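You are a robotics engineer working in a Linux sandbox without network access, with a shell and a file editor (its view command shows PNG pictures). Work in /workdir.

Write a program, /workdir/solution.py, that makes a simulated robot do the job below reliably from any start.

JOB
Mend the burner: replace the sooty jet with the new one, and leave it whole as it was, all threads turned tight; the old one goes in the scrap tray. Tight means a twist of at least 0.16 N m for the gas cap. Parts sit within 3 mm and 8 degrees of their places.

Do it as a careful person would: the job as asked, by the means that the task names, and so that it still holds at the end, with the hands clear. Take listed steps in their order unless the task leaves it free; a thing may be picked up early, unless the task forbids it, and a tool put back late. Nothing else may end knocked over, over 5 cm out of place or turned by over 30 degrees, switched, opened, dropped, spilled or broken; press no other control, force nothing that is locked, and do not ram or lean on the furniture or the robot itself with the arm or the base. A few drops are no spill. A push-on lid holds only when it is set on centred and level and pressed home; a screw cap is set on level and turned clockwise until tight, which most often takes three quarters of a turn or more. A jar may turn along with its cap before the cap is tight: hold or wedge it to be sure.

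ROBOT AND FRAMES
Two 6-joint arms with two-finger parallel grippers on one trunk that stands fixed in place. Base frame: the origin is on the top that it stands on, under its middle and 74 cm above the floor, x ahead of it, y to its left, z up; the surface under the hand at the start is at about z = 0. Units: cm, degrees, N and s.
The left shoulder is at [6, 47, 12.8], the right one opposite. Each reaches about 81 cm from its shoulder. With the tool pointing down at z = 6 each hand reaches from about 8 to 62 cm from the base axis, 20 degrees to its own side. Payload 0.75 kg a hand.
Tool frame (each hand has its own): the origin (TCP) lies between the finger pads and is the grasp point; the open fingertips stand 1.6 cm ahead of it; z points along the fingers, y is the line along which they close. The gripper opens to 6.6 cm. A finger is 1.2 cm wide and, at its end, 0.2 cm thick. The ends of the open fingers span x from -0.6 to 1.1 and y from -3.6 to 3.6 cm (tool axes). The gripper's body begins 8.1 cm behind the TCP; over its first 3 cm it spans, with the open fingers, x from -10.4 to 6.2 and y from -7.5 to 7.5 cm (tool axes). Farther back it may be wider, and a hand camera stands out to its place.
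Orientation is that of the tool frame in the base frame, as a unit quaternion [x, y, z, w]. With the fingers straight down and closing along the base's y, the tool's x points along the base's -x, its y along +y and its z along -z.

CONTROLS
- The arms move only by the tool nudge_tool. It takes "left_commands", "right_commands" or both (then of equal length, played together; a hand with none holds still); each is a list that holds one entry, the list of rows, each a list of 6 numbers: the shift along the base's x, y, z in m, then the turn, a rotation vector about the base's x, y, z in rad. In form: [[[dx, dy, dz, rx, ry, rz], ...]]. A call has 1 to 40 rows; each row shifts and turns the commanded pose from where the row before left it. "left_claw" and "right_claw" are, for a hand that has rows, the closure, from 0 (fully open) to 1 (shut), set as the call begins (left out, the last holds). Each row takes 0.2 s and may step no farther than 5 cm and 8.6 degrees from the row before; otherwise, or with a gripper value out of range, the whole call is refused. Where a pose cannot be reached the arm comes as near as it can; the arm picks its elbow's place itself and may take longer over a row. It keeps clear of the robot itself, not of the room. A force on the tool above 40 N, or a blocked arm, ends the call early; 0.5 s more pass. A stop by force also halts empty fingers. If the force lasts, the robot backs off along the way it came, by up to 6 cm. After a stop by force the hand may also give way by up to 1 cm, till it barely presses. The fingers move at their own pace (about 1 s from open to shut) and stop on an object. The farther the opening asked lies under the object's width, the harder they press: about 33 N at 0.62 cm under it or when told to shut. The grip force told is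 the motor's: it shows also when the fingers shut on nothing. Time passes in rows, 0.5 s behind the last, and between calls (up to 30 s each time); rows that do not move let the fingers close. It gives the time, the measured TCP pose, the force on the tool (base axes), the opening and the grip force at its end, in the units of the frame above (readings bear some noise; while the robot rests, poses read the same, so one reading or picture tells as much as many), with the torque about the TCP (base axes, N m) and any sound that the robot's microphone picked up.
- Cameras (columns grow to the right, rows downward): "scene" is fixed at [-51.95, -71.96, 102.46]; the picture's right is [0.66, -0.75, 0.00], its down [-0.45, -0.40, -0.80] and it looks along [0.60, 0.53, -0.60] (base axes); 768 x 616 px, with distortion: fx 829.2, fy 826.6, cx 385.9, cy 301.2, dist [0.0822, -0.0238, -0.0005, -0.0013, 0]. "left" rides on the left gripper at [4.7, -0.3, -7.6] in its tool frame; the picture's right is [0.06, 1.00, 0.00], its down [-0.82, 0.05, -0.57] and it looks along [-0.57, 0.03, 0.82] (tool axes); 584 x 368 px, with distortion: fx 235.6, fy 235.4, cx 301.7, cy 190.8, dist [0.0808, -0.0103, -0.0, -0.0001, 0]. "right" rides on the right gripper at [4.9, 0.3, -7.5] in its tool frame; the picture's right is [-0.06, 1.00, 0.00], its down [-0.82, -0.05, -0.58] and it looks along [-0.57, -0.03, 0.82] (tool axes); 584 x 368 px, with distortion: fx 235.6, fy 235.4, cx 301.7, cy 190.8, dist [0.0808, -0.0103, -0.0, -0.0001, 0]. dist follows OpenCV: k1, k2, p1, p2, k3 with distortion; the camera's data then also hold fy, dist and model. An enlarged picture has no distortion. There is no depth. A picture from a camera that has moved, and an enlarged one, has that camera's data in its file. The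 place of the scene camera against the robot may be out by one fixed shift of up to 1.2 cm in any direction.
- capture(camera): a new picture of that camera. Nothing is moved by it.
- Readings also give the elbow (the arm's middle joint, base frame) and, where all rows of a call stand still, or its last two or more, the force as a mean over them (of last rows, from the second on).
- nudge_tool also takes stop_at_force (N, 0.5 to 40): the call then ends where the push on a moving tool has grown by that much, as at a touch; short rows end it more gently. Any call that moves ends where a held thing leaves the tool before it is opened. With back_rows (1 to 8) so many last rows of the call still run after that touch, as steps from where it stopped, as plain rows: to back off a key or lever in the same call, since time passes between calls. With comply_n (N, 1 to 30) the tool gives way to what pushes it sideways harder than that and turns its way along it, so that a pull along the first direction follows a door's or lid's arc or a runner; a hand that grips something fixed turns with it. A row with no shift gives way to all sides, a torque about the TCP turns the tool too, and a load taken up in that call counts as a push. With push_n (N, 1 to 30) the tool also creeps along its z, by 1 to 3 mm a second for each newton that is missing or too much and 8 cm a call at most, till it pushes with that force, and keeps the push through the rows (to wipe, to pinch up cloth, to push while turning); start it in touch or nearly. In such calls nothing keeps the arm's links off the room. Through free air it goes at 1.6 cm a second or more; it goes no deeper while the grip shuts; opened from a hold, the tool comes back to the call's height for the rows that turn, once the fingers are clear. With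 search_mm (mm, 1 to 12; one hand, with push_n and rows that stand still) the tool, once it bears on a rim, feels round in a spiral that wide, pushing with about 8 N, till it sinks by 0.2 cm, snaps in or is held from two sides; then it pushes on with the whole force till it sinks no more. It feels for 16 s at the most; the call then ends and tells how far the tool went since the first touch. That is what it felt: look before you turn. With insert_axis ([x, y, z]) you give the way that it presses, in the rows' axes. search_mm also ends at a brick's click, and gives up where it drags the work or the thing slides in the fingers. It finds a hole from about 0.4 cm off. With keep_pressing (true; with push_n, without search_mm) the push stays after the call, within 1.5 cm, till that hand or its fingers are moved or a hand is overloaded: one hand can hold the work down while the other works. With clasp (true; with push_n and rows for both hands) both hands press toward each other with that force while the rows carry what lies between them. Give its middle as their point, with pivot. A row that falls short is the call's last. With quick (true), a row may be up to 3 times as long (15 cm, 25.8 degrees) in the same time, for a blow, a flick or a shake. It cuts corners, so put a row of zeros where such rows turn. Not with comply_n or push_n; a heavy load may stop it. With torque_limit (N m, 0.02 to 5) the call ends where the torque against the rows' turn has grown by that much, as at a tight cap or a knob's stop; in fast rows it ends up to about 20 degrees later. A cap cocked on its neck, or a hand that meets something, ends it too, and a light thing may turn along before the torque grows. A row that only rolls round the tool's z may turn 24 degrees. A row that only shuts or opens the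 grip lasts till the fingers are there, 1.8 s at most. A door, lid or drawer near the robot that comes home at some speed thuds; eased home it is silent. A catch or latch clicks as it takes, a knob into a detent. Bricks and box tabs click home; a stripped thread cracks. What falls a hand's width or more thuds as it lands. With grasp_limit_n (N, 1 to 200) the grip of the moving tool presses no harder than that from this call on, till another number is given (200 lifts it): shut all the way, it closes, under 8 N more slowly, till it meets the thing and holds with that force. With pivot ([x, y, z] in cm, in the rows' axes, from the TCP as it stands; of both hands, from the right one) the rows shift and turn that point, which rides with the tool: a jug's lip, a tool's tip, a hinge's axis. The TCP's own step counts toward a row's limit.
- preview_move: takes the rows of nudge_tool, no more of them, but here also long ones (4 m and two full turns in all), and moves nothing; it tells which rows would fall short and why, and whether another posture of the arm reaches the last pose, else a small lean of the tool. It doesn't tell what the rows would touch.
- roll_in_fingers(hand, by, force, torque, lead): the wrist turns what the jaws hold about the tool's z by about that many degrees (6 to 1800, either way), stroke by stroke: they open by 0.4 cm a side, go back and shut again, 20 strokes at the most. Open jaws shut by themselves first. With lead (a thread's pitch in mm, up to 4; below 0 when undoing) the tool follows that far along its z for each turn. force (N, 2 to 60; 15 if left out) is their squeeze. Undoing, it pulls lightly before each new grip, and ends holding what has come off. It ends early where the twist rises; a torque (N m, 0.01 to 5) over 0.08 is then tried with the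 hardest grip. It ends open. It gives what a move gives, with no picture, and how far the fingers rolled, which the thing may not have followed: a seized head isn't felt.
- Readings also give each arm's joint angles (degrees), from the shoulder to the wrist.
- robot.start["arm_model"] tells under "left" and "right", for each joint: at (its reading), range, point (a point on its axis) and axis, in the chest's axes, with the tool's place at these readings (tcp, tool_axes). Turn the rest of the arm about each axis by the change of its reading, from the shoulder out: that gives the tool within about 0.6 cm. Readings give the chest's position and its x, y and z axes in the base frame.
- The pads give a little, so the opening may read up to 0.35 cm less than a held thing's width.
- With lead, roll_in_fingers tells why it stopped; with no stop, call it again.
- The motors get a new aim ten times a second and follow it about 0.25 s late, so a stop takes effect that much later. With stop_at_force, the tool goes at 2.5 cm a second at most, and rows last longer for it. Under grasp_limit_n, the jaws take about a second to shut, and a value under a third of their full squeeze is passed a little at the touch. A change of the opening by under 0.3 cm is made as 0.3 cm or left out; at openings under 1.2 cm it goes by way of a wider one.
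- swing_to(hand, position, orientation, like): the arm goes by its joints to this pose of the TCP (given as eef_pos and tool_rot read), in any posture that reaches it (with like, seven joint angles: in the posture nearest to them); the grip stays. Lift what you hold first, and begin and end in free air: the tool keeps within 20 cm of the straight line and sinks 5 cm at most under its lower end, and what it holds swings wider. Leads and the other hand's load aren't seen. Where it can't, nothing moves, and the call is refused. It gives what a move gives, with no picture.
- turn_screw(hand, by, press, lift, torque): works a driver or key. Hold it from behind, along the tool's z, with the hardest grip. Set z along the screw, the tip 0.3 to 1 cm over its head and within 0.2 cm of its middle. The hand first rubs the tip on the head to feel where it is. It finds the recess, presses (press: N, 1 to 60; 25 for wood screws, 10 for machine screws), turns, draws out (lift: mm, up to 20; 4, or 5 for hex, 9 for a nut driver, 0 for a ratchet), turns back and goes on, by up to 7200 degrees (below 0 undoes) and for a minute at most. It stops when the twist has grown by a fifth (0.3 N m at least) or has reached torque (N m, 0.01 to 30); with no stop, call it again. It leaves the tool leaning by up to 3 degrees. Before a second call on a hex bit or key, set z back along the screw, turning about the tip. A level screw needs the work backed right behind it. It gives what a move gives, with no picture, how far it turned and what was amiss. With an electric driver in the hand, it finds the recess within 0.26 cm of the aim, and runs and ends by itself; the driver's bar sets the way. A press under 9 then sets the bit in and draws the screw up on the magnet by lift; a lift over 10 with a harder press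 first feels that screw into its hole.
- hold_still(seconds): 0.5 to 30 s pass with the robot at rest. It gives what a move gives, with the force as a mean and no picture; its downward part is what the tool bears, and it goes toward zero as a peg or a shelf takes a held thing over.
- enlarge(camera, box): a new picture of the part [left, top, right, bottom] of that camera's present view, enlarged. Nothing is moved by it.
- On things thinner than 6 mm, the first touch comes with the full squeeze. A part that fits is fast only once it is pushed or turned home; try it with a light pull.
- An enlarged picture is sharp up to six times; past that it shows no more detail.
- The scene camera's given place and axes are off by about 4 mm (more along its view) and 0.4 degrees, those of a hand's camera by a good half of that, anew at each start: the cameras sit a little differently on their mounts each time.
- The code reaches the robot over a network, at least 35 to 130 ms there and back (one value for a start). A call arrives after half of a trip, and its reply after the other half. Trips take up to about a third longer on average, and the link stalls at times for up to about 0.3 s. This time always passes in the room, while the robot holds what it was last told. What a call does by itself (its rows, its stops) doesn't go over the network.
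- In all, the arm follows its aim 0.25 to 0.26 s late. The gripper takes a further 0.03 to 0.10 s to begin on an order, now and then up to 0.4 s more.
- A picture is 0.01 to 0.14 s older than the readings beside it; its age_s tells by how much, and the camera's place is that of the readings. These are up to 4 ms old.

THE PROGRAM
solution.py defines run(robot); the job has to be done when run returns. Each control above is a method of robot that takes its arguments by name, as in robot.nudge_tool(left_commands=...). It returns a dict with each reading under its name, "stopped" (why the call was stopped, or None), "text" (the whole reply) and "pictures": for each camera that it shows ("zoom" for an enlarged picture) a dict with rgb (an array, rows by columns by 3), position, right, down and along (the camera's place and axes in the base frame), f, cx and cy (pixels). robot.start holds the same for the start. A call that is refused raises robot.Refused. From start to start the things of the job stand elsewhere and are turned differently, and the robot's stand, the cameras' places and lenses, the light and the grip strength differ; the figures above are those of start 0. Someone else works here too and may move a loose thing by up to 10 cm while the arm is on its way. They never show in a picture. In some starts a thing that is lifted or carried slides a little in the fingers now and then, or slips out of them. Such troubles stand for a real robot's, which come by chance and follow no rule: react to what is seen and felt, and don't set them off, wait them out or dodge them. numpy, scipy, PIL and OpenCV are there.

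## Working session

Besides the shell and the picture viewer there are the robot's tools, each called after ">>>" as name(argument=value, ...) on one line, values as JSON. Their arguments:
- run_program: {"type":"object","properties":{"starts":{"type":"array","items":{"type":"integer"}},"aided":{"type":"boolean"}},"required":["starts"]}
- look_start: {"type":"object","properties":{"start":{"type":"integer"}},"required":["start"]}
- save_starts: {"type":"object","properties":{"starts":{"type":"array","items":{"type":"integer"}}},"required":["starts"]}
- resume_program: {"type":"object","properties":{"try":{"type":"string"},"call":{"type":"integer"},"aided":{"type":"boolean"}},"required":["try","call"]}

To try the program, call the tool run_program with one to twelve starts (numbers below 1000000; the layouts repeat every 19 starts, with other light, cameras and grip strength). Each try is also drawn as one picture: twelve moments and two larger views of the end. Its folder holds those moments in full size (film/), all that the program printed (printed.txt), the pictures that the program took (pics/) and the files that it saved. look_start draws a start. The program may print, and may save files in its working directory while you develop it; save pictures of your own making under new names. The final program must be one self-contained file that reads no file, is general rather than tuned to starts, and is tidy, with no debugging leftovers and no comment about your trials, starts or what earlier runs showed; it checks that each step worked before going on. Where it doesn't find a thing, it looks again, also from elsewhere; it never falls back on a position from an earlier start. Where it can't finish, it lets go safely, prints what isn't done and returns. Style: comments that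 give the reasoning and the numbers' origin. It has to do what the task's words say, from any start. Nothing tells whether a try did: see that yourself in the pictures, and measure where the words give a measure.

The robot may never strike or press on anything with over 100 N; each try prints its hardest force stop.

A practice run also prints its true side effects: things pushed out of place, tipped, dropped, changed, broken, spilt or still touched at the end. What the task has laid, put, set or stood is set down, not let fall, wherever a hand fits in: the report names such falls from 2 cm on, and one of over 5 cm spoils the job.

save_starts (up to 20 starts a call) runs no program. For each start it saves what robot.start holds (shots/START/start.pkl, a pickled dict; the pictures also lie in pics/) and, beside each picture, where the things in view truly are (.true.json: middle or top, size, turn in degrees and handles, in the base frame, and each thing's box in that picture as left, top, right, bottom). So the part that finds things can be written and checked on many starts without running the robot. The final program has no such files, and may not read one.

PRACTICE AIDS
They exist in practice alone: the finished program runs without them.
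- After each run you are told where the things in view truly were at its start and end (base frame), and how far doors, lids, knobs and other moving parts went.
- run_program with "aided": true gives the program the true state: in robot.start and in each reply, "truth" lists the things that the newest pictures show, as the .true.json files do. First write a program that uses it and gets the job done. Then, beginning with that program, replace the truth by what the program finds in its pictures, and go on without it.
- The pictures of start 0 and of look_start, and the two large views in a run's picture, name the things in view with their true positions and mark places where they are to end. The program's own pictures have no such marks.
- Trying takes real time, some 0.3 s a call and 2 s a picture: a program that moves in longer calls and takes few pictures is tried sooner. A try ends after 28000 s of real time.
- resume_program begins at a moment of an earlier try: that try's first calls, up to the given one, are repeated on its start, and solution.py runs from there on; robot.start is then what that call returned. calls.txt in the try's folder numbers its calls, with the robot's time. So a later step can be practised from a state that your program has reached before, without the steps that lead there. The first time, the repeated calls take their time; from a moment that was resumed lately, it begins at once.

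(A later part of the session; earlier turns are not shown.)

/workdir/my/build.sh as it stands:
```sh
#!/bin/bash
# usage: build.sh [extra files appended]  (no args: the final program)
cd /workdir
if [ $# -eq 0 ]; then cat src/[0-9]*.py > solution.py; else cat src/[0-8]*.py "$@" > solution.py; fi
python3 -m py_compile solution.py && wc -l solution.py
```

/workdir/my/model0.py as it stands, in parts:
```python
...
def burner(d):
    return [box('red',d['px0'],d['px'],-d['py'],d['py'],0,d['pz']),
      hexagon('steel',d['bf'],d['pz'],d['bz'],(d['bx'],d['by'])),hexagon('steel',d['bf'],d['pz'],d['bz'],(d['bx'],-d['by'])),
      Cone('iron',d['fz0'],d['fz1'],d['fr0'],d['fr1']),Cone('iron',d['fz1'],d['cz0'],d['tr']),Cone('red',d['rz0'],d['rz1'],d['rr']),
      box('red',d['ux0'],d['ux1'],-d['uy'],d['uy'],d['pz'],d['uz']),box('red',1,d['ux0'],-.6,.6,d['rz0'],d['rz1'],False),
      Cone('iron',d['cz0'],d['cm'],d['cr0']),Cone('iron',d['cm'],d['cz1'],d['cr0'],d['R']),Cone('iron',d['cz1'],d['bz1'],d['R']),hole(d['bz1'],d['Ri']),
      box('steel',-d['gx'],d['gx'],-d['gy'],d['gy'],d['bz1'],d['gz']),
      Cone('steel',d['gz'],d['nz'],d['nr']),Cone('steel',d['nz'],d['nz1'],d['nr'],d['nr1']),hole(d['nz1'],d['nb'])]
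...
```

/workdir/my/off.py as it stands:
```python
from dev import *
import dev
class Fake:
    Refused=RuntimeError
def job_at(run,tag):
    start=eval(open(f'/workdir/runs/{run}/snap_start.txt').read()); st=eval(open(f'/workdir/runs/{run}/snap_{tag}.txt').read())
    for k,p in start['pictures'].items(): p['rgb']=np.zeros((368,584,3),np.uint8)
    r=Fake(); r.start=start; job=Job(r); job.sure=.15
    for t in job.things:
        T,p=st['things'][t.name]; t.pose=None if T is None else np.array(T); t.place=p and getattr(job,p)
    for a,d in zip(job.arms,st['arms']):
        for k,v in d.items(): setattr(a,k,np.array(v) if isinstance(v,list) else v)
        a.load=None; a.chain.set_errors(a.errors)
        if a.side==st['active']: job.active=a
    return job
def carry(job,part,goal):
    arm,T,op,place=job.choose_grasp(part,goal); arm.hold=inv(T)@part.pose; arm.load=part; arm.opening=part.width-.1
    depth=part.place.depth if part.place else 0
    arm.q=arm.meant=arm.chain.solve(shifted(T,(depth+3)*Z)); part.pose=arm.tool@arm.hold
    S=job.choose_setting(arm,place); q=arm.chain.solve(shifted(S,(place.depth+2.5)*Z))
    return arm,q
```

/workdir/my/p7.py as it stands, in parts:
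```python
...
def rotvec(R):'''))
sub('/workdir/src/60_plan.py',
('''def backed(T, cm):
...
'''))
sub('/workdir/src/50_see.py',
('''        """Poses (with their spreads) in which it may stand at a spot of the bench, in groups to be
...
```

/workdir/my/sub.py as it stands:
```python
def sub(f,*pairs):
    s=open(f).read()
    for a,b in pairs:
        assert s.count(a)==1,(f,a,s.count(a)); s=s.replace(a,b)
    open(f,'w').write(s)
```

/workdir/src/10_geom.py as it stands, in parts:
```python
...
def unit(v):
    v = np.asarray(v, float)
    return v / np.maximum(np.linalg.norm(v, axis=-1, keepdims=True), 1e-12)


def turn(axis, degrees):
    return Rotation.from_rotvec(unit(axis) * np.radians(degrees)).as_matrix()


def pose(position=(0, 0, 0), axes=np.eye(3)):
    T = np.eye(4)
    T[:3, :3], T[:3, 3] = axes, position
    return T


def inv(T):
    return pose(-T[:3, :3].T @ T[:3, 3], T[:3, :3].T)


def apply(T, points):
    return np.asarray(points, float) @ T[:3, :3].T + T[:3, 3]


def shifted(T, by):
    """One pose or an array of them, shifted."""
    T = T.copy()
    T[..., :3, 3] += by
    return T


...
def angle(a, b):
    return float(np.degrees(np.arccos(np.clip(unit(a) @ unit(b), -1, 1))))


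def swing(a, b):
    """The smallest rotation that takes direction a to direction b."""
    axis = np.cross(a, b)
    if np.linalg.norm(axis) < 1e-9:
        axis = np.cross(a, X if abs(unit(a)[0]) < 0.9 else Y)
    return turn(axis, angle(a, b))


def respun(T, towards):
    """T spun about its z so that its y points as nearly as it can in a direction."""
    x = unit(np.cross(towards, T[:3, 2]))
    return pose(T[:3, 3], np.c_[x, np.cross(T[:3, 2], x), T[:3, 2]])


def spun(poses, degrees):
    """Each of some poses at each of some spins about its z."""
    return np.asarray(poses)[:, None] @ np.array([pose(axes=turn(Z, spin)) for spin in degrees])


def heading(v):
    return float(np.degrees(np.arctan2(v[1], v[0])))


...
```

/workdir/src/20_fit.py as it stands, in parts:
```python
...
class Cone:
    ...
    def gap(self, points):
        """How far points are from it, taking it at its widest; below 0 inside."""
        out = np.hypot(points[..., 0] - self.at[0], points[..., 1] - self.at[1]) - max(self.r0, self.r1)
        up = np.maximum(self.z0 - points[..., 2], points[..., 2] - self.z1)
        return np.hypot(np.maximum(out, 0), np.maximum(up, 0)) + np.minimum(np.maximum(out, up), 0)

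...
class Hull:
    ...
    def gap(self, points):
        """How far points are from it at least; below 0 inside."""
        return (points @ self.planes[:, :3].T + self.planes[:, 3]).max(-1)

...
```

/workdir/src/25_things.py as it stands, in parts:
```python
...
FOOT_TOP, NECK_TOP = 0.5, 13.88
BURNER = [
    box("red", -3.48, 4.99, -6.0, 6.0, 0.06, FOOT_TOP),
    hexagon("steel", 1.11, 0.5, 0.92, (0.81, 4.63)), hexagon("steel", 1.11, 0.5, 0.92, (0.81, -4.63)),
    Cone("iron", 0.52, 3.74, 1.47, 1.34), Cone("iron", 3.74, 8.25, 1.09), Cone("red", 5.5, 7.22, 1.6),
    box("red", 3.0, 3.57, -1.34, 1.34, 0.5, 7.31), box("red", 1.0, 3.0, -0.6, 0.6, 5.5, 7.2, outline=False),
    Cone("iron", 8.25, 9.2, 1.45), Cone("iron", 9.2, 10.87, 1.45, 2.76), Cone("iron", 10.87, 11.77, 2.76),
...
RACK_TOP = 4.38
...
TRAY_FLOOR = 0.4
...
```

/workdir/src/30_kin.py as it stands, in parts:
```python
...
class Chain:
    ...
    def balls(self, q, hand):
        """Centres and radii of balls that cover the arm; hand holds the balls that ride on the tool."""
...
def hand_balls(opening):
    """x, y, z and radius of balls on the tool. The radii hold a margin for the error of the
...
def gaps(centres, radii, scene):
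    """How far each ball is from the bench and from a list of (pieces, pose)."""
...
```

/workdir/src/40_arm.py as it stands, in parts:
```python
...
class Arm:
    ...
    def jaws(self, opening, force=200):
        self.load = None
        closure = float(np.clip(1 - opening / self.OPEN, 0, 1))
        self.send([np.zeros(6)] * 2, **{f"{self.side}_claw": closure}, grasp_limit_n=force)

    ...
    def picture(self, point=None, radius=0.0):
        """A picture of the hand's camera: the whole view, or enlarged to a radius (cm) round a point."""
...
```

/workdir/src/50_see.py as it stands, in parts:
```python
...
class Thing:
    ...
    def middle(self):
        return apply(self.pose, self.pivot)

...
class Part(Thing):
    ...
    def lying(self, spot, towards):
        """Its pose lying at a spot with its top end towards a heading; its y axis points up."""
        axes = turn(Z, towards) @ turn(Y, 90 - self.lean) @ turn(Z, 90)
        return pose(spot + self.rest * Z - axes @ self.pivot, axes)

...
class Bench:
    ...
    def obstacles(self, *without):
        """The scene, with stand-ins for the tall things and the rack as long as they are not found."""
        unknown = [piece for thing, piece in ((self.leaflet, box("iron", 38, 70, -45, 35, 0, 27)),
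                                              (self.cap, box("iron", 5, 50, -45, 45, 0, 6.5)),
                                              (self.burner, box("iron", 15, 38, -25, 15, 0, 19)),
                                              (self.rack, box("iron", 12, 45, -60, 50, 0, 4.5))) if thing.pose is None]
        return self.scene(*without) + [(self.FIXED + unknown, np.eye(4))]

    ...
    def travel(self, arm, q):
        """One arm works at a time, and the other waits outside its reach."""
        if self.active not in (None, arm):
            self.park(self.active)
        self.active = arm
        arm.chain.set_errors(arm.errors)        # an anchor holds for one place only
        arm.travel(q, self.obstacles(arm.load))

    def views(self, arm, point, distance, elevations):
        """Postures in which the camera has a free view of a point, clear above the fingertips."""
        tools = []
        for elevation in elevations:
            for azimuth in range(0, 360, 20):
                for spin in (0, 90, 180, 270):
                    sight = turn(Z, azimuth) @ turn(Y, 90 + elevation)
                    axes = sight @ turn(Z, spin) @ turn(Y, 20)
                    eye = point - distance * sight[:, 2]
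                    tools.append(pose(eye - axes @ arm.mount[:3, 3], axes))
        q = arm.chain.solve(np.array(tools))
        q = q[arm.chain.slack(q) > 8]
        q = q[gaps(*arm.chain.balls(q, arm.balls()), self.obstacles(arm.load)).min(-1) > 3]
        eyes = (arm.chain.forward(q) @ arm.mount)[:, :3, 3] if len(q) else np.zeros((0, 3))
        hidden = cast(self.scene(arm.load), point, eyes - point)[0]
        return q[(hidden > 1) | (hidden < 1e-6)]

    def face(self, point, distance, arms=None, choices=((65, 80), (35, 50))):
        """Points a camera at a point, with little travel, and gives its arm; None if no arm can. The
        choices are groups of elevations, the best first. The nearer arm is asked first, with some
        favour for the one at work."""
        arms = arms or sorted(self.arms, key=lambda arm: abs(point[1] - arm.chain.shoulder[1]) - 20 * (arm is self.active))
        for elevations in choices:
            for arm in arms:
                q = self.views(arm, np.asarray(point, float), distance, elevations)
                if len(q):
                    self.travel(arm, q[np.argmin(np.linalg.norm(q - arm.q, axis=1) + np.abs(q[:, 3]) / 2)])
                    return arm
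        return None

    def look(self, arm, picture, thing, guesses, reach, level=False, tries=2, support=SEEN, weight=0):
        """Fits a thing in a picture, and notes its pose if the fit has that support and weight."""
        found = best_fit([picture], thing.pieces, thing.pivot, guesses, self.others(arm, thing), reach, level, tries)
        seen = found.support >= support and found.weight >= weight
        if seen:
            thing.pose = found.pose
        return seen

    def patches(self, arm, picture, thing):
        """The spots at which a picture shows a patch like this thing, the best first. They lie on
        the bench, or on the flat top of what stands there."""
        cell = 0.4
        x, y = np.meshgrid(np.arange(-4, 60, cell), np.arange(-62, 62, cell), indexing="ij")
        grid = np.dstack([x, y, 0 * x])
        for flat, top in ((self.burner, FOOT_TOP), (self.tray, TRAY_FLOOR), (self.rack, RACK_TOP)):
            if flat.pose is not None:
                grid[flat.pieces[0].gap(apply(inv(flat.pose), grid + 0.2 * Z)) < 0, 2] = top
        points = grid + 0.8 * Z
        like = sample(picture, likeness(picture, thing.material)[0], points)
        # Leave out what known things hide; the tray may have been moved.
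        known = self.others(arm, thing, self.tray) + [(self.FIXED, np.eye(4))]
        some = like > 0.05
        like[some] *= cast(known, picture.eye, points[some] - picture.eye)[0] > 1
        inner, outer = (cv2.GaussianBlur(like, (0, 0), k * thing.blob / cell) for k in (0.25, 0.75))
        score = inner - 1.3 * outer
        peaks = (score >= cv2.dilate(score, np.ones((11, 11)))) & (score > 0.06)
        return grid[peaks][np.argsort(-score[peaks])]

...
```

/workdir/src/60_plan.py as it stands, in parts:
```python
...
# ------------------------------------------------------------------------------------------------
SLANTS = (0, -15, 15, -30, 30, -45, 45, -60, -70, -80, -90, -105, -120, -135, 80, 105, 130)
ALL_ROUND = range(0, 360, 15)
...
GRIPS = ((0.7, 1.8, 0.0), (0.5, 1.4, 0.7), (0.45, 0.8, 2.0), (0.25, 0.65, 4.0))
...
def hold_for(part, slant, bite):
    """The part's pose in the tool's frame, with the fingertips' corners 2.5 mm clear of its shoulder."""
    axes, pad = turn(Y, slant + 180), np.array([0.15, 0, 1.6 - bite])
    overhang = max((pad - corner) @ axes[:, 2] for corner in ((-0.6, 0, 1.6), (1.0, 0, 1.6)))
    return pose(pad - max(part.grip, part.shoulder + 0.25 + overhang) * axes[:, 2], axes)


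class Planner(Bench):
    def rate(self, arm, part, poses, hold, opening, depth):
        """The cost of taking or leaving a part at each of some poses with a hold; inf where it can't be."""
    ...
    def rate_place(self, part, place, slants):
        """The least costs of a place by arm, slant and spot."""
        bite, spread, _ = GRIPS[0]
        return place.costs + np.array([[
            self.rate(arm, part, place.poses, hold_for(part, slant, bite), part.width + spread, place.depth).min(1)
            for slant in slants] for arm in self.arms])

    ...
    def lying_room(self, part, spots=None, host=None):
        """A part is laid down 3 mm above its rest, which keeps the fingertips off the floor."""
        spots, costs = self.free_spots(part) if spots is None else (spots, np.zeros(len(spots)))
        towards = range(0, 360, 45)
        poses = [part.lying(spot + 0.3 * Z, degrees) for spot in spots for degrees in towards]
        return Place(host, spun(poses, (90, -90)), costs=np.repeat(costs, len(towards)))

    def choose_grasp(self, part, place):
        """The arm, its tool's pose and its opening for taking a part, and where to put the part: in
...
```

```bash
cd /workdir; for r in runs/024_* runs/023_*; do echo "== $r: $(tail -c 300 $r/printed.txt | tr '\n' ' ')"; done; for r in 024_start22 024_start25 024_start27 024_start28; do echo == $r; grep -n -B8 FAILED runs/$r/log.txt | head -14 | cut -c1-200; done; cat my/t35.py
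```

```text
== runs/024_start20: ^^^^^^^^^^^^^^^   File "solution.py", line 902, in middle     return apply(self.pose, self.pivot)   File "solution.py", line 33, in apply     return np.asarray(points, float) @ T[:3, :3].T + T[:3, 3]                                        ~^^^^^^^^ TypeError: 'NoneType' object is not subscriptable  
== runs/024_start22: Stopped because no grasp takes the sooty jet from where it is to where it should go. Not done: lay the sooty jet in the scrap tray; fit the new jet; fit the filter; screw the gas cap on tight; check the scrap tray. 
== runs/024_start24: The burner is mended, and the sooty jet lies in the scrap tray. 
== runs/024_start25: Stopped because no grasp takes the gas filter from where it is to where it should go. Not done: fit the filter; screw the gas cap on tight; check the scrap tray. 
== runs/024_start27: Stopped because no grasp takes the gas filter from where it is to where it should go. Not done: fit the filter; screw the gas cap on tight; check the scrap tray. 
== runs/024_start28: Stopped because no grasp takes the sooty jet from where it is to where it should go. Not done: lay the sooty jet in the scrap tray; fit the new jet; fit the filter; screw the gas cap on tight; check the scrap tray. 
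== runs/023_start20: Stopped because the left arm finds no free way. Not done: lay the sooty jet in the scrap tray; fit the new jet; fit the filter; screw the gas cap on tight; check the scrap tray. 
== runs/023_start21: The burner is mended, and the sooty jet lies in the scrap tray. 
== runs/023_start22: Stopped because no grasp takes the gas filter from where it is to where it should go. Not done: stand the filter in the rack; lay the sooty jet in the scrap tray; fit the new jet; fit the filter; screw the gas cap on tight; check the scrap tray. 
== runs/023_start23: The burner is mended, and the sooty jet lies in the scrap tray. 
== runs/023_start26: The burner is mended, and the sooty jet lies in the scrap tray. 
== runs/023_start28: Stopped because the left arm finds no free way. Not done: lay the sooty jet in the scrap tray; fit the new jet; fit the filter; screw the gas cap on tight; check the scrap tray. 
== 024_start22
337- 344.6 #178   travel miss [-0.1   0.43  0.17 -0.52 -0.41 -0.37]
338- 347.1 #180     nudge l 8  F [ 3. -1.  6.] Tz -0.07 op 0.0 
339- 347.1 #180   travel miss [ 0.05 -0.11  0.08  0.04 -0.14  0.15]
340- 347.1 #181   fit43 OLD_JET sup 0.61 at [23.8  -0.6   1.18] moved [-1.   -2.6   0.06] rot [ -1.    5.8 106.1] z [-0.27  0.96  0.09] 0.8s
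341- 349.9 #182     nudge l 6  F [  6. -14.  -0.] Tz 0.03 op 0.0 
342- 349.9 #182   travel miss [-0.13 -0.07  0.24 -0.33  0.16 -0.1 ]
343- 349.9 #183   fit44 OLD_JET sup 0.83 at [15.56  3.89  0.58] moved [ 0.76  1.09 -0.04] rot [   0.2    0.3 -122.8] z [-0.54 -0.83  0.14] 0.9s
344- 349.9 #183 > pick sooty jet
345: 349.9 #183 FAILED bring_sootyjet Failed('no grasp takes the sooty jet from where it is to where it should go')
== 024_start25
507- 483.9 #262     nudge r 12  F [14.  4.  2.] Tz -0.04 op 0.0 
508- 483.9 #262   travel miss [-0.02 -0.05  0.06  0.16 -0.   -0.23]
509- 486.3 #264     nudge r 8  F [-1. -1. -6.] Tz -0.05 op 0.0 
510- 486.3 #264   travel miss [-0.01 -0.14  0.17  0.07 -0.22 -0.14]
511- 488.9 #266     nudge r 9  F [-12. -11.  -0.] Tz -0.03 op 0.0 
512- 488.9 #266   travel miss [ 0.03  0.1  -0.09  0.02  0.09 -0.09]
513- 488.9 #267   fit56 FILTER sup 0.79 at [30.9  -5.31  0.51] moved [-0.3  -0.11 -0.28] rot [-2.9 -0.2  5.6] z [1.  0.1 0. ] 1.0s
514- 488.9 #267 > pick gas filter
515: 488.9 #267 FAILED bring_gasfilter Failed('no grasp takes the gas filter from where it is to where it should go')
516: 488.9 #267 FAILED install_gasfilter Failed('no grasp takes the gas filter from where it is to where it should go')
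== 024_start27
543- 516.6 #282 > find_again gas filter
544- 516.6 #282 > seek gas filter
545- 518.3 #284     nudge r 4  F [-0. -1. -9.] Tz -0.01 op 0.0 
546- 518.3 #284   travel miss [ 0.26  0.25 -0.33 -0.29  0.21 -0.37]
547- 520.7 #286     nudge r 8  F [3. 2. 6.] Tz 0.01 op 0.0 
548- 520.7 #286   travel miss [ 0.21  0.04  0.22  0.7  -0.53  0.16]
549- 520.7 #287   fit72 FILTER sup 0.70 at [ 31.79 -27.87   0.58] moved [ 0.19  0.53 -0.2 ] rot [   1.1   -0.1 -107.8] z [-0.31 -0.95 -0.01] 1.0s
550- 520.7 #287 > pick gas filter
551: 520.7 #287 FAILED bring_gasfilter Failed('no grasp takes the gas filter from where it is to where it should go')
552: 520.7 #287 FAILED install_gasfilter Failed('no grasp takes the gas filter from where it is to where it should go')
== 024_start28
355- 360.1 #193   travel miss [-0.06  0.08  0.03  0.15 -0.14 -0.04]
356- 363.6 #195     nudge l 13  F [ 2. -2.  5.] Tz -0.01 op 0.0 
357- 363.6 #195   travel miss [ 0.02  0.07 -0.05  0.13  0.03  0.27]
358- 363.6 #196   fit48 OLD_JET sup 0.84 at [27.44 -1.54  3.04] moved [-1.76  0.06  1.92] rot [-70.3 -58.6 -80.2] z [0.01 0.01 1.  ] 0.9s
359- 368.1 #197     nudge l 14  F [ 2. -4.  7.] Tz 0.01 op 0.0 
360- 368.1 #197   travel miss [-0.02  0.09  0.01  0.2   0.22 -0.06]
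361- 368.1 #198   fit49 OLD_JET sup 1.00 at [15.19 -7.36  2.52] moved [-0.01  0.24  1.9 ] rot [ 85.9  68.  -73.5] z [ 0.01 -0.   -1.  ] 0.9s
362- 368.1 #198 > pick sooty jet
363: 368.1 #198 FAILED bring_sootyjet Failed('no grasp takes the sooty jet from where it is to where it should go')
from off import *
rng=np.random.default_rng(int(sys.argv[1])); bad=0; N=0; T0=time.time()
for run in ('021_start7','021_start11','021_start15','021_start17','021_start18','021_start16'):
  for k in range(int(sys.argv[2])):
    job=job_at(run,'take_filter_out')
    part,goal=[(job.old_jet,job.scrap),(job.new_jet,job.neck),(job.filter,job.shelf),(job.filter,job.old_head),(job.cap,job.thread)][k%5]
    while True:
        r=rng.uniform(3,22); a=rng.uniform(0,6.283); spot=job.burner.pose[:3,3]+(r*np.cos(a),r*np.sin(a),0)
        if BURNER[0].gap(apply(inv(job.burner.pose),spot+.2*Z))<0: spot[2]=.5
        mode=rng.random(); part.place=None
        part.pose=part.lying(spot,rng.uniform(0,360)) if mode<.8 or part.hexagonal else pose(spot+part.length*Z,turn(X,180)) if part is job.filter else pose(spot)
        pts=apply(part.pose,np.linspace(.3,part.length-.3,5)[:,None]*Z)
        if min(pc.gap(apply(inv(T),pts)).min() for ps,T in job.obstacles(part) for pc in ps if pc is not BURNER[0])>part.width/2: break
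    N+=1; tag=f'{run} {part.name} rel {spot-job.burner.pose[:3,3]} h{heading(part.pose[:,2]):.0f} t{angle(part.pose[:3,2],Z):.0f}'
    try:
        arm,T,op,place=job.choose_grasp(part,goal)
    except Failed: print('NO GRASP',tag); bad+=1; continue
    def way(a,b,scene):
        hand=arm.balls()
        for m in (3,1.5,.7):
            w=route(arm.chain,a,b,lambda p:gaps(*arm.chain.balls(p,hand),scene).min(-1),m)
            if w is not None: return m
    arm.opening=rng.choice([0,3.4,6.6]); m1=way(arm.chain.solve(pose((30,arm.chain.shoulder[1],32),DOWN)),arm.chain.solve(backed(T,STAND_OFF)),job.obstacles())
    arm,q=carry(job,part,goal); m2=way(arm.q,q,job.obstacles(part))
    if (m1,m2)!=(3,3) or place is not goal: print(tag,m1,m2,'' if place is goal else 'stage')
print(N,bad,time.time()-T0)
```

```bash
cd /workdir; cat my/sub.py; cp -r src my/old/src_v3; cat > my/p10.py <<'EOF'
from sub import sub
sub('src/50_see.py',
("""        q = q[gaps(*arm.chain.balls(q, arm.balls()), self.obstacles(arm.load)).min(-1) > 3]
""","""        hand = np.vstack([arm.balls(), hand_balls(arm.OPEN)])
        q = q[gaps(*arm.chain.balls(q, hand), self.obstacles(arm.load)).min(-1) > 3]
"""),
("""                    self.travel(arm, q[np.argmin(np.linalg.norm(q - arm.q, axis=1) + np.abs(q[:, 3]) / 2)])
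                    return arm
""","""                    self.travel(arm, q[np.argmin(np.linalg.norm(q - arm.q, axis=1) + np.abs(q[:, 3]) / 2)])
                    if not arm.load and arm.opening < arm.OPEN / 2:     # the fingers would be in the view
                        arm.jaws(arm.OPEN)
                    return arm
"""),
("""        if seen:
            thing.pose = found.pose
        return seen
""","""        if seen:
            thing.pose = found.pose
        if seen and level and isinstance(thing, Part):
            # If a part seems to lie below the floor, it is its distance that is misjudged.
            floor = self.floor(apply(thing.pose, [0 * Z, thing.length * Z])).min()
            view, sunk = thing.middle - picture.eye, floor + thing.rest - 0.07 - thing.middle[2]
            thing.pose = shifted(thing.pose, max(sunk, 0) * view / view[2])
        return seen

    def floor(self, points):
        \"\"\"The height of the bench, or of the flat top of what stands on it, under each of some points.\"\"\"
        heights = np.zeros(points.shape[:-1])
        for flat, top in ((self.burner, FOOT_TOP), (self.tray, TRAY_FLOOR), (self.rack, RACK_TOP)):
            if flat.pose is not None:
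                heights[flat.pieces[0].gap(apply(inv(flat.pose), points * (1, 1, 0) + 0.2 * Z)) < 0] = top
        return heights
"""),
("""        \"\"\"The spots at which a picture shows a patch like this thing, the best first. They lie on
        the bench, or on the flat top of what stands there.\"\"\"
""","""        \"\"\"The spots of the floor at which a picture shows a patch like this thing, the best first.\"\"\"
"""),
("""        for flat, top in ((self.burner, FOOT_TOP), (self.tray, TRAY_FLOOR), (self.rack, RACK_TOP)):
            if flat.pose is not None:
                grid[flat.pieces[0].gap(apply(inv(flat.pose), grid + 0.2 * Z)) < 0, 2] = top
        points = grid + 0.8 * Z
""","""        grid[..., 2] = self.floor(grid)
        points = grid + 0.8 * Z
"""))
sub('src/60_plan.py',
("""    \"\"\"The part's pose in the tool's frame, with the fingertips' corners 2.5 mm clear of its shoulder.\"\"\"
    axes, pad = turn(Y, slant + 180), np.array([0.15, 0, 1.6 - bite])
    overhang = max((pad - corner) @ axes[:, 2] for corner in ((-0.6, 0, 1.6), (1.0, 0, 1.6)))
    return pose(pad - max(part.grip, part.shoulder + 0.25 + overhang) * axes[:, 2], axes)
""","""    \"\"\"The part's pose in the tool's frame. The fingertips' corners stay 2.5 mm clear of its shoulder,
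    or of its top end if they point that way: it may stand on its head.\"\"\"
    axes, pad = turn(Y, slant + 180), np.array([0.15, 0, 1.6 - bite])
    corners = (np.array([(-0.6, 0, 1.6), (1.0, 0, 1.6)]) - pad) @ axes[:, 2]
    if abs(slant) > 90:
        return pose(pad - min(part.grip, part.length - 0.25 - corners.max()) * axes[:, 2], axes)
    return pose(pad - max(part.grip, part.shoulder + 0.25 - corners.min()) * axes[:, 2], axes)
"""))
EOF
PYTHONPATH=my python3 my/p10.py; my/build.sh; cat > my/t40.py <<'EOF'
from off import *
def tryit(run,tag,name,goal,mid,z):
    job=job_at(run,tag); part=getattr(job,name); part.place=None
    R=swing(Z,unit(z)); part.pose=pose(np.array(mid)-R@part.pivot,R)
    try:
        arm,T,op,place=job.choose_grasp(part,getattr(job,goal)); h=inv(T)@part.pose
        print(run,name,arm.side,f'slant {np.degrees(np.arctan2(-h[0,2],-h[2,2])):.0f} spread {op-part.width:.2f} lean {angle(T[:3,2],-Z):.0f} side {np.degrees(np.arcsin(T[2,1])):.0f}','' if place is getattr(job,goal) else 'STAGE')
    except Failed as e: print(run,name,'NO GRASP','burner',job.burner.pose[:2,3],'rack',job.rack.pose[:2,3],'leaflet',job.leaflet.pose[:2,3])
tryit('024_start22','take_filter_out','old_jet','scrap',(15.56,3.89,.58),(-.54,-.83,.14))
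tryit('024_start25','install_newjet','filter','new_head',(30.9,-5.31,.715),(1,.1,0))
tryit('024_start27','install_newjet','filter','new_head',(31.79,-27.87,.715),(-.31,-.95,0))
tryit('024_start28','take_filter_out','old_jet','scrap',(15.19,-7.36,2.52),(0.01,0,-1))
EOF
cd my; OMP_NUM_THREADS=1 python3 t40.py; grep "truth sooty" ../runs/024_start22/log.txt | tail -2
```

```text
def sub(f,*pairs):
    s=open(f).read()
    for a,b in pairs:
        assert s.count(a)==1,(f,a,s.count(a)); s=s.replace(a,b)
    open(f,'w').write(s)
1642 solution.py
024_start22 old_jet NO GRASP burner [22.694  1.481] rack [ 22.168 -31.607] leaflet [55.511 -9.464]
024_start25 filter right slant -80 spread 0.65 lean 18 side -15 
024_start27 filter right slant -90 spread 0.65 lean 30 side 30 
024_start28 old_jet NO GRASP burner [26.902 -2.885] rack [ 27.053 -35.944] leaflet [53.859 -1.537]
 336.5 #172     truth sooty jet [17.4, 8.9, 21.2] -98.0 22
 338.6 #173     truth sooty jet [14.8, 4.3, 0.6] 153.0 81
```

```bash
cd /workdir/my; cat >> t40.py <<'EOF'
def why(run,tag,name,mid,z):
    job=job_at(run,tag); part=getattr(job,name); part.place=None
    R=swing(Z,unit(z)); part.pose=pose(np.array(mid)-R@part.pivot,R)
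    standing = abs(part.pose[2, 2]) > 0.7
    poses = spun([part.pose if standing else respun(part.pose, Z)], ALL_ROUND)[0]
    for arm in job.arms:
        out=[]
        for slant in list(SLANTS)+[60,95,150,-150,180]:
            c=min(job.rate(arm, part, poses, hold_for(part, slant, bite), part.width + spread, 0).min() for bite, spread, cost in GRIPS)
            if c<99: out.append(f'{slant}:{c:.1f}')
        print(arm.side,*out)
why('024_start22','take_filter_out','old_jet',(15.56,3.89,.58),(-.54,-.83,.14))
why('024_start28','take_filter_out','old_jet',(15.19,-7.36,2.52),(0.01,0,-1))
EOF
OMP_NUM_THREADS=1 python3 t40.py | tail -4; python3 - <<'EOF'
s=eval(open('/workdir/runs/024_start22/snap_start.txt').read()); print(s['arm_model']['left']['range'])
EOF
```

```text
left 60:4.8
right 60:5.4
left 150:3.6 -150:4.1 180:0.4
right -135:3.1 150:1.8 -150:2.6 180:0.1
[[-175.0, 175.0], [-104.0, 70.0], [0.0, 0.0], [2.0, 178.0], [-175.0, 175.0], [-105.0, 126.0], [-175.0, 175.0]]
```

```bash
cd /workdir/my; cat > t41.py <<'EOF'
from off import *
job=job_at('024_start28','take_filter_out'); part=job.old_jet; part.place=None
R=swing(Z,unit((0.01,0,-1))); part.pose=pose(np.array((15.19,-7.36,2.52))-R@part.pivot,R)
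S=[-150,-140,-135,-130,-120,-105,105,120,130,135,140,150]
room=job.lying_room(part); b=job.rate_place(part,room,S)
print(S); print(b.min(2)); print(job.rate_place(part,job.scrap,S).min(2))
poses = spun([part.pose], ALL_ROUND)[0]
for arm in job.arms: print(np.array([min(job.rate(arm, part, poses, hold_for(part, slant, bite), part.width + spread, 0).min() for bite, spread, cost in GRIPS) for slant in S]))
EOF
OMP_NUM_THREADS=1 python3 t41.py
```

```text
[-150, -140, -135, -130, -120, -105, 105, 120, 130, 135, 140, 150]
[[   inf    inf    inf    inf  5.552  3.002  3.255  6.152  8.    10.066    inf    inf]
 [   inf    inf    inf    inf  5.412  2.88   3.05   5.903  7.776  9.852    inf    inf]]
[[  inf   inf   inf   inf 3.893 1.356 2.18  5.06  9.022   inf   inf   inf]
 [  inf   inf   inf   inf   inf   inf   inf   inf   inf   inf   inf   inf]]
[4.06    inf   inf   inf   inf   inf   inf   inf   inf   inf   inf 3.612]
[2.594 2.891 3.148 4.013   inf   inf   inf   inf   inf 4.295 1.133 1.835]
```

```bash
cd /workdir; cat > my/p11.py <<'EOF'
from sub import sub
sub('src/60_plan.py',
("SLANTS = (0, -15, 15, -30, 30, -45, 45, -60, -70, -80, -90, -105, -120, -135, 80, 105, 130)",
 "SLANTS = (0, -15, 15, -30, 30, -45, 45, -60, 60, -70, -80, 80, -90, -105, 105, -120, 120, -135, 135)"))
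EOF
PYTHONPATH=my python3 my/p11.py; my/build.sh; cd my; OMP_NUM_THREADS=1 python3 t40.py | head -4; cat > t42.py <<'EOF'
from off import *
def cornered(job,part,rng):
    """roll a part from a random place near the burner till it meets something"""
    while True:
        r=rng.uniform(4,20); a=rng.uniform(0,6.283); spot=job.burner.pose[:3,3]+(r*np.cos(a),r*np.sin(a),0)
        spot[2]=job.floor(spot[None])[0]; h=rng.uniform(0,360); way=turn(Z,h)@Y
        def gap(spot,h):
            T=part.lying(spot,h); pts=apply(T,np.linspace(.05,part.length-.05,6)[:,None]*Z); best=(99,None)
            for ps,P in job.obstacles(part):
                for pc in ps:
                    if pc is BURNER[0] and spot[2]>0: continue
                    g=pc.gap(apply(inv(P),pts)).min()
                    if g<best[0]: best=(g,pc)
            return best[0]-part.width/2,best[1]
        if gap(spot,h)[0]<0: continue
        for k in range(300):
            nxt=spot+.1*way; nxt[2]=min(spot[2],job.floor(nxt[None])[0])
            if gap(nxt,h)[0]<0 and nxt[2]==spot[2]:
                # swing parallel to the wall
                best=max(((gap(spot,h+d)[0],d) for d in (0,-2,2))); 
                if best[1] and gap(nxt,h+best[1])[0]>=0 or best[1] and best[0]>gap(spot,h)[0]+.005: h+=best[1]; continue
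                pc=gap(nxt,h)[1]; name=next((t.name for t in job.things if pc in t.pieces),'fixed')
                return part.lying(spot,h),name
            spot=nxt
            if not 0<spot[0]<60 or abs(spot[1])>60: break
if __name__=='__main__':
  rng=np.random.default_rng(int(sys.argv[1])); T0=time.time()
  for run in ('021_start7','021_start11','021_start15','021_start17','021_start18','021_start16'):
    for k in range(int(sys.argv[2])):
        job=job_at(run,'take_filter_out')
        part,goal=[(job.filter,job.old_head),(job.new_jet,job.neck),(job.cap,job.thread),(job.filter,job.old_head)][k%4]
        part.place=None; part.pose,what=cornered(job,part,rng)
        tag=f'{run} {part.name} at {what} {part.middle.round(1)} rel {(part.middle-job.burner.pose[:3,3]).round(1)} h{heading(part.pose[:,2]):.0f}'
        try: r=job.choose_grasp(part,goal)
        except Failed: r=None
        e=job.choose_pinch(part) if r is None and hasattr(job,'choose_pinch') else ''
        print('ok  ' if r else 'NONE',tag,e if not e else (e[0].side,round(angle(e[1][:3,2],-Z)),e[2:]),flush=True)
  print(time.time()-T0)
EOF
OMP_NUM_THREADS=1 python3 t42.py 1 4 > o1.txt & OMP_NUM_THREADS=1 python3 t42.py 2 4 > o2.txt; wait; cat o1.txt o2.txt | sort | cut -c1-130
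```

```text
1642 solution.py
024_start22 old_jet left slant 60 spread 0.65 lean 26 side -15 
024_start25 filter right slant -80 spread 0.65 lean 18 side -15 
024_start27 filter right slant -90 spread 0.65 lean 30 side 30 
024_start28 old_jet right slant 135 spread 1.80 lean 45 side 0 STAGE
62.158491134643555
64.67921876907349
NONE 021_start11 gas filter at burner [26.2  0.2  1.3] rel [-0.8 -2.1  1.3] h-23 
NONE 021_start11 gas filter at leaflet [50.3 -4.8  0.8] rel [23.3 -7.1  0.8] h-104 
NONE 021_start11 gas filter at scrap tray [24.  30.9  0.8] rel [-3.  28.6  0.8] h-0 
NONE 021_start11 new jet at leaflet [50.4 -4.   0.6] rel [23.4 -6.4  0.6] h-102 
NONE 021_start15 gas filter at leaflet [ 40.5 -30.7   0.8] rel [ 18.  -17.8   0.8] h-103 
NONE 021_start15 gas filter at leaflet [ 41.1 -27.8   0.8] rel [ 18.7 -14.9   0.8] h-103 
NONE 021_start16 gas filter at burner [18.  -7.5  0.8] rel [-4.3  0.5  0.8] h-89 
NONE 021_start16 gas filter at fixed [ 11.5 -36.5   0.8] rel [-10.9 -28.4   0.8] h154 
NONE 021_start16 new jet at leaflet [ 49.3 -22.3   0.6] rel [ 26.9 -14.3   0.6] h-96 
NONE 021_start16 new jet at leaflet [ 50.1 -17.4   0.6] rel [27.8 -9.3  0.6] h-96 
NONE 021_start17 gas filter at burner [ 25.5 -10.2   1.3] rel [-1.  -2.1  1.3] h-27 
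NONE 021_start17 gas filter at fixed [5.3 3.5 0.8] rel [-21.2  11.6   0.8] h123 
NONE 021_start18 gas cap at fixed [6.9 1.7 1.6] rel [-15.6  -0.3   1.6] h103 
NONE 021_start18 gas filter at fixed [  2.2 -35.8   0.8] rel [-20.4 -37.8   0.8] h-161 
NONE 021_start18 new jet at fixed [6.1 1.4 0.6] rel [-16.4  -0.6   0.6] h103 
NONE 021_start7 gas filter at fixed [  4.4 -35.3   0.8] rel [-17.5 -32.6   0.8] h-174 
NONE 021_start7 new jet at fixed [ 6.2 -1.   0.6] rel [-15.7   1.6   0.6] h80 
ok   021_start11 gas cap at burner [21.8  4.4  1.6] rel [-5.2  2.1  1.6] h90 
ok   021_start11 gas cap at leaflet [50.  -3.1  1.6] rel [23.1 -5.5  1.6] h-105 
ok   021_start11 gas filter at rack [ 25.1 -21.2   0.8] rel [ -1.9 -23.6   0.8] h-97 
ok   021_start11 new jet at burner [27.1  9.2  0.6] rel [0.1 6.8 0.6] h-179 
ok   021_start15 gas cap at leaflet [ 43.8 -12.4   1.6] rel [21.3  0.5  1.6] h-101 
ok   021_start15 gas cap at new jet [ 14.3 -29.5   1.6] rel [ -8.1 -16.6   1.6] h55 
ok   021_start15 gas filter at burner [ 18.1 -13.6   0.8] rel [-4.3 -0.7  0.8] h-89 
ok   021_start15 gas filter at burner [ 18.2 -18.5   0.8] rel [-4.3 -5.5  0.8] h-90 
ok   021_start15 new jet at burner [ 15.7 -16.7   0.6] rel [-6.8 -3.7  0.6] h179 
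ok   021_start15 new jet at burner [ 25.7 -19.    0.6] rel [ 3.2 -6.   0.6] h-114 
ok   021_start16 gas cap at burner [17.2 -3.1  1.6] rel [-5.2  4.9  1.6] h-90 
ok   021_start16 gas cap at leaflet [ 48.9 -21.2   1.6] rel [ 26.5 -13.1   1.6] h-99 
ok   021_start16 gas filter at burner [18.1 -1.6  0.8] rel [-4.3  6.5  0.8] h-90 
ok   021_start16 gas filter at burner [18.1 -9.7  0.8] rel [-4.3 -1.7  0.8] h-91 
ok   021_start17 gas cap at leaflet [52.4 -8.1  1.6] rel [25.9  0.1  1.6] h-104 
ok   021_start17 gas cap at leaflet [55.7  5.3  1.6] rel [29.2 13.4  1.6] h-105 
ok   021_start17 gas filter at burner [27.9 -1.4  0.8] rel [1.4 6.8 0.8] h-179 
ok   021_start17 gas filter at scrap tray [32.9 21.1  0.8] rel [ 6.4 29.3  0.8] h67 
ok   021_start17 new jet at burner [ 32.4 -10.    0.6] rel [ 5.9 -1.8  0.6] h90 
ok   021_start17 new jet at leaflet [ 48.7 -25.4   0.6] rel [ 22.2 -17.2   0.6] h-100 
ok   021_start18 gas cap at scrap tray [27.8 28.5  1.6] rel [ 5.3 26.5  1.6] h-25 
ok   021_start18 gas filter at burner [21.6 -4.8  0.8] rel [-0.9 -6.8  0.8] h1 
ok   021_start18 gas filter at burner [28.3  7.4  0.8] rel [5.8 5.4 0.8] h89 
ok   021_start18 gas filter at burner [28.3  8.2  0.8] rel [5.8 6.2 0.8] h91 
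ok   021_start18 new jet at burner [26.5 -4.8  0.6] rel [ 3.9 -6.8  0.6] h-0 
ok   021_start7 gas cap at burner [28.6  4.5  1.6] rel [6.6 7.2 1.6] h105 
ok   021_start7 gas cap at fixed [ 4.7 -5.4  1.6] rel [-17.2  -2.8   1.6] h40 
ok   021_start7 gas filter at burner [17.6 -5.9  0.8] rel [-4.3 -3.2  0.8] h-90 
ok   021_start7 gas filter at burner [27.7 -1.8  0.8] rel [5.8 0.8 0.8] h90 
ok   021_start7 gas filter at scrap tray [16.8 25.4  0.8] rel [-5.1 28.1  0.8] h5 
ok   021_start7 new jet at burner [27.7 -0.4  0.6] rel [5.8 2.3 0.6] h91 
```

```bash
cd /workdir; python3 - <<'EOF'
import glob,re
for r in sorted(glob.glob('runs/02[34]_*')):
    L=open(r+'/log.txt').read().split('\n')
    for i,l in enumerate(L):
        m=re.search(r'DROP (.*?) \[(.*)\]',l)
        if m:
            name=m[1]; last=None
            for k in L[i+1:]:
                if '> pick' in k or 'FAILED' in k: break
                if 'truth '+name in k: last=k.split('truth '+name)[1]
            print(r[5:],name,'from',m[2],'->',last)
EOF
```

```text
023_start20 gas cap from 32.74  5.19 19.51 ->  [49.3, 0.1, 1.6] 99.0 90
023_start20 gas filter from 29.82 -0.89 20.99 ->  [29.4, -6.3, 1.1] 68.0 180
023_start21 gas cap from  36.64 -19.81  10.51 ->  [39.6, -21.6, 1.6] 62.0 90
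023_start21 gas filter from  27.31 -19.45  20.41 ->  [26.4, -21.4, 0.8] 148.0 90
023_start21 sooty jet from 27.04 -4.98 21.16 ->  [32.5, -4.5, 0.6] -94.0 81
023_start21 new jet from  24.88 -24.21   6.95 ->  [25.5, -22.8, 0.6] -158.0 81
023_start21 gas filter from  25.2  -24.08  15.78 ->  [24.5, -25.5, 0.8] -28.0 90
023_start21 gas cap from  37.09 -21.81  14.48 ->  [39.7, -21.1, 1.6] -71.0 90
023_start22 gas cap from 34.34 11.94 20.21 ->  [35.8, 10.4, 1.6] -45.0 90
023_start22 gas filter from 25.97 -2.52 21.35 ->  [23.3, -0.5, 1.4] -79.0 90
023_start23 gas cap from  32.84 -20.29  16.57 ->  [30.8, -16.9, 1.6] 26.0 90
023_start23 gas filter from  36.91 -27.98  24.23 ->  [28.1, -38.1, 0.8] -46.0 90
023_start23 sooty jet from 25.18 -9.09 19.74 ->  [29.0, -10.4, 0.6] -156.0 81
023_start23 new jet from  22.02 -25.63   8.7  ->  [23.1, -25.4, 0.6] -48.0 81
023_start23 gas filter from  26.73 -26.45  17.   ->  [23.7, -25.5, 0.8] -106.0 90
023_start23 gas cap from  39.2  -32.37  11.2  ->  [42.2, -32.7, 1.6] 85.0 90
023_start26 gas cap from  36.11 -17.77  21.1  ->  [36.4, -26.3, 1.6] -131.0 90
023_start26 gas filter from  26.03 -12.81  20.85 ->  [23.7, -18.7, 0.8] -24.0 90
023_start26 sooty jet from 29.29 10.68 13.44 ->  [23.6, 0.6, 1.3] -110.0 83
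023_start26 new jet from  24.56 -15.55   6.04 ->  [23.8, -15.2, 0.6] -38.0 81
023_start26 gas filter from 25.13 -9.73 19.81 ->  [26.2, -27.2, 0.8] -80.0 90
023_start26 gas cap from  33.18 -33.98  14.22 ->  [35.2, -34.5, 1.6] 90.0 90
023_start28 gas cap from  14.86 -12.04  12.57 ->  [15.4, -7.1, 3.1] 60.0 0
023_start28 gas filter from  37.05 -21.71  17.99 ->  [34.3, -17.0, 0.8] -2.0 90
023_start28 sooty jet from 23.25  2.3  20.31 ->  [18.9, 1.3, 0.6] 111.0 81
024_start20 gas cap from 33.06  3.65 18.91 ->  [51.9, 4.4, 2.0] 90.0 117
024_start22 gas cap from 33.5  10.82 20.09 ->  [28.8, -0.2, 1.6] -113.0 89
024_start22 gas filter from 26.31 -5.3  20.62 ->  [25.8, -6.6, 0.8] -173.0 90
024_start22 sooty jet from 18.43  8.5  21.26 ->  [14.8, 4.3, 0.6] 153.0 81
024_start24 gas cap from 26.69 -9.62 22.26 ->  [15.4, 14.9, 1.6] -86.0 90
024_start24 gas filter from  28.24 -21.61  21.17 ->  [23.7, -20.4, 1.1] -147.0 180
024_start24 sooty jet from 25.18 -7.1  24.52 ->  [28.5, -4.4, 0.6] 163.0 81
024_start24 new jet from  19.71 -24.39  12.43 ->  [19.8, -25.4, 0.6] 83.0 81
024_start24 gas filter from  25.01 -33.25  19.43 ->  [29.6, -31.8, 1.1] -58.0 180
024_start24 gas cap from 43.8  -5.88  9.1  ->  [42.9, -2.8, 1.6] 21.0 90
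024_start25 gas cap from 23.07  3.15 19.74 ->  [19.2, -6.9, 1.6] -26.0 90
024_start25 gas filter from 30.57 -4.01 20.5  ->  [30.1, -5.3, 0.8] 159.0 90
024_start25 sooty jet from 28.29  8.66 18.56 ->  [22.4, 3.6, 0.9] 30.0 92
024_start25 new jet from  11.23 -11.51   7.99 ->  [12.7, -12.9, 0.6] -29.0 81
024_start25 gas filter from  30.85 -33.23  18.66 ->  [30.2, -4.8, 0.8] 96.0 90
024_start27 gas cap from 19.36  6.57 19.55 ->  [43.5, 14.7, 1.6] -43.0 90
024_start27 gas filter from  33.2  -19.67  19.4  ->  [28.8, -18.7, 1.1] -147.0 180
024_start27 sooty jet from 39.13 11.87  8.02 ->  [38.1, 11.7, 0.6] 63.0 81
024_start27 new jet from  13.54 -21.71   9.85 ->  [15.2, -23.0, 0.6] -16.0 81
024_start27 gas filter from  32.84 -23.75  19.25 ->  [31.2, -27.9, 0.8] -18.0 90
024_start28 gas cap from  12.85 -13.23  12.83 ->  [15.9, -15.1, 3.1] 62.0 0
024_start28 gas filter from  33.54 -24.71  21.41 ->  [35.6, -24.4, 0.8] -77.0 90
024_start28 sooty jet from 26.92 -0.95 21.72 ->  [15.2, -7.4, 2.5] -104.0 180
```

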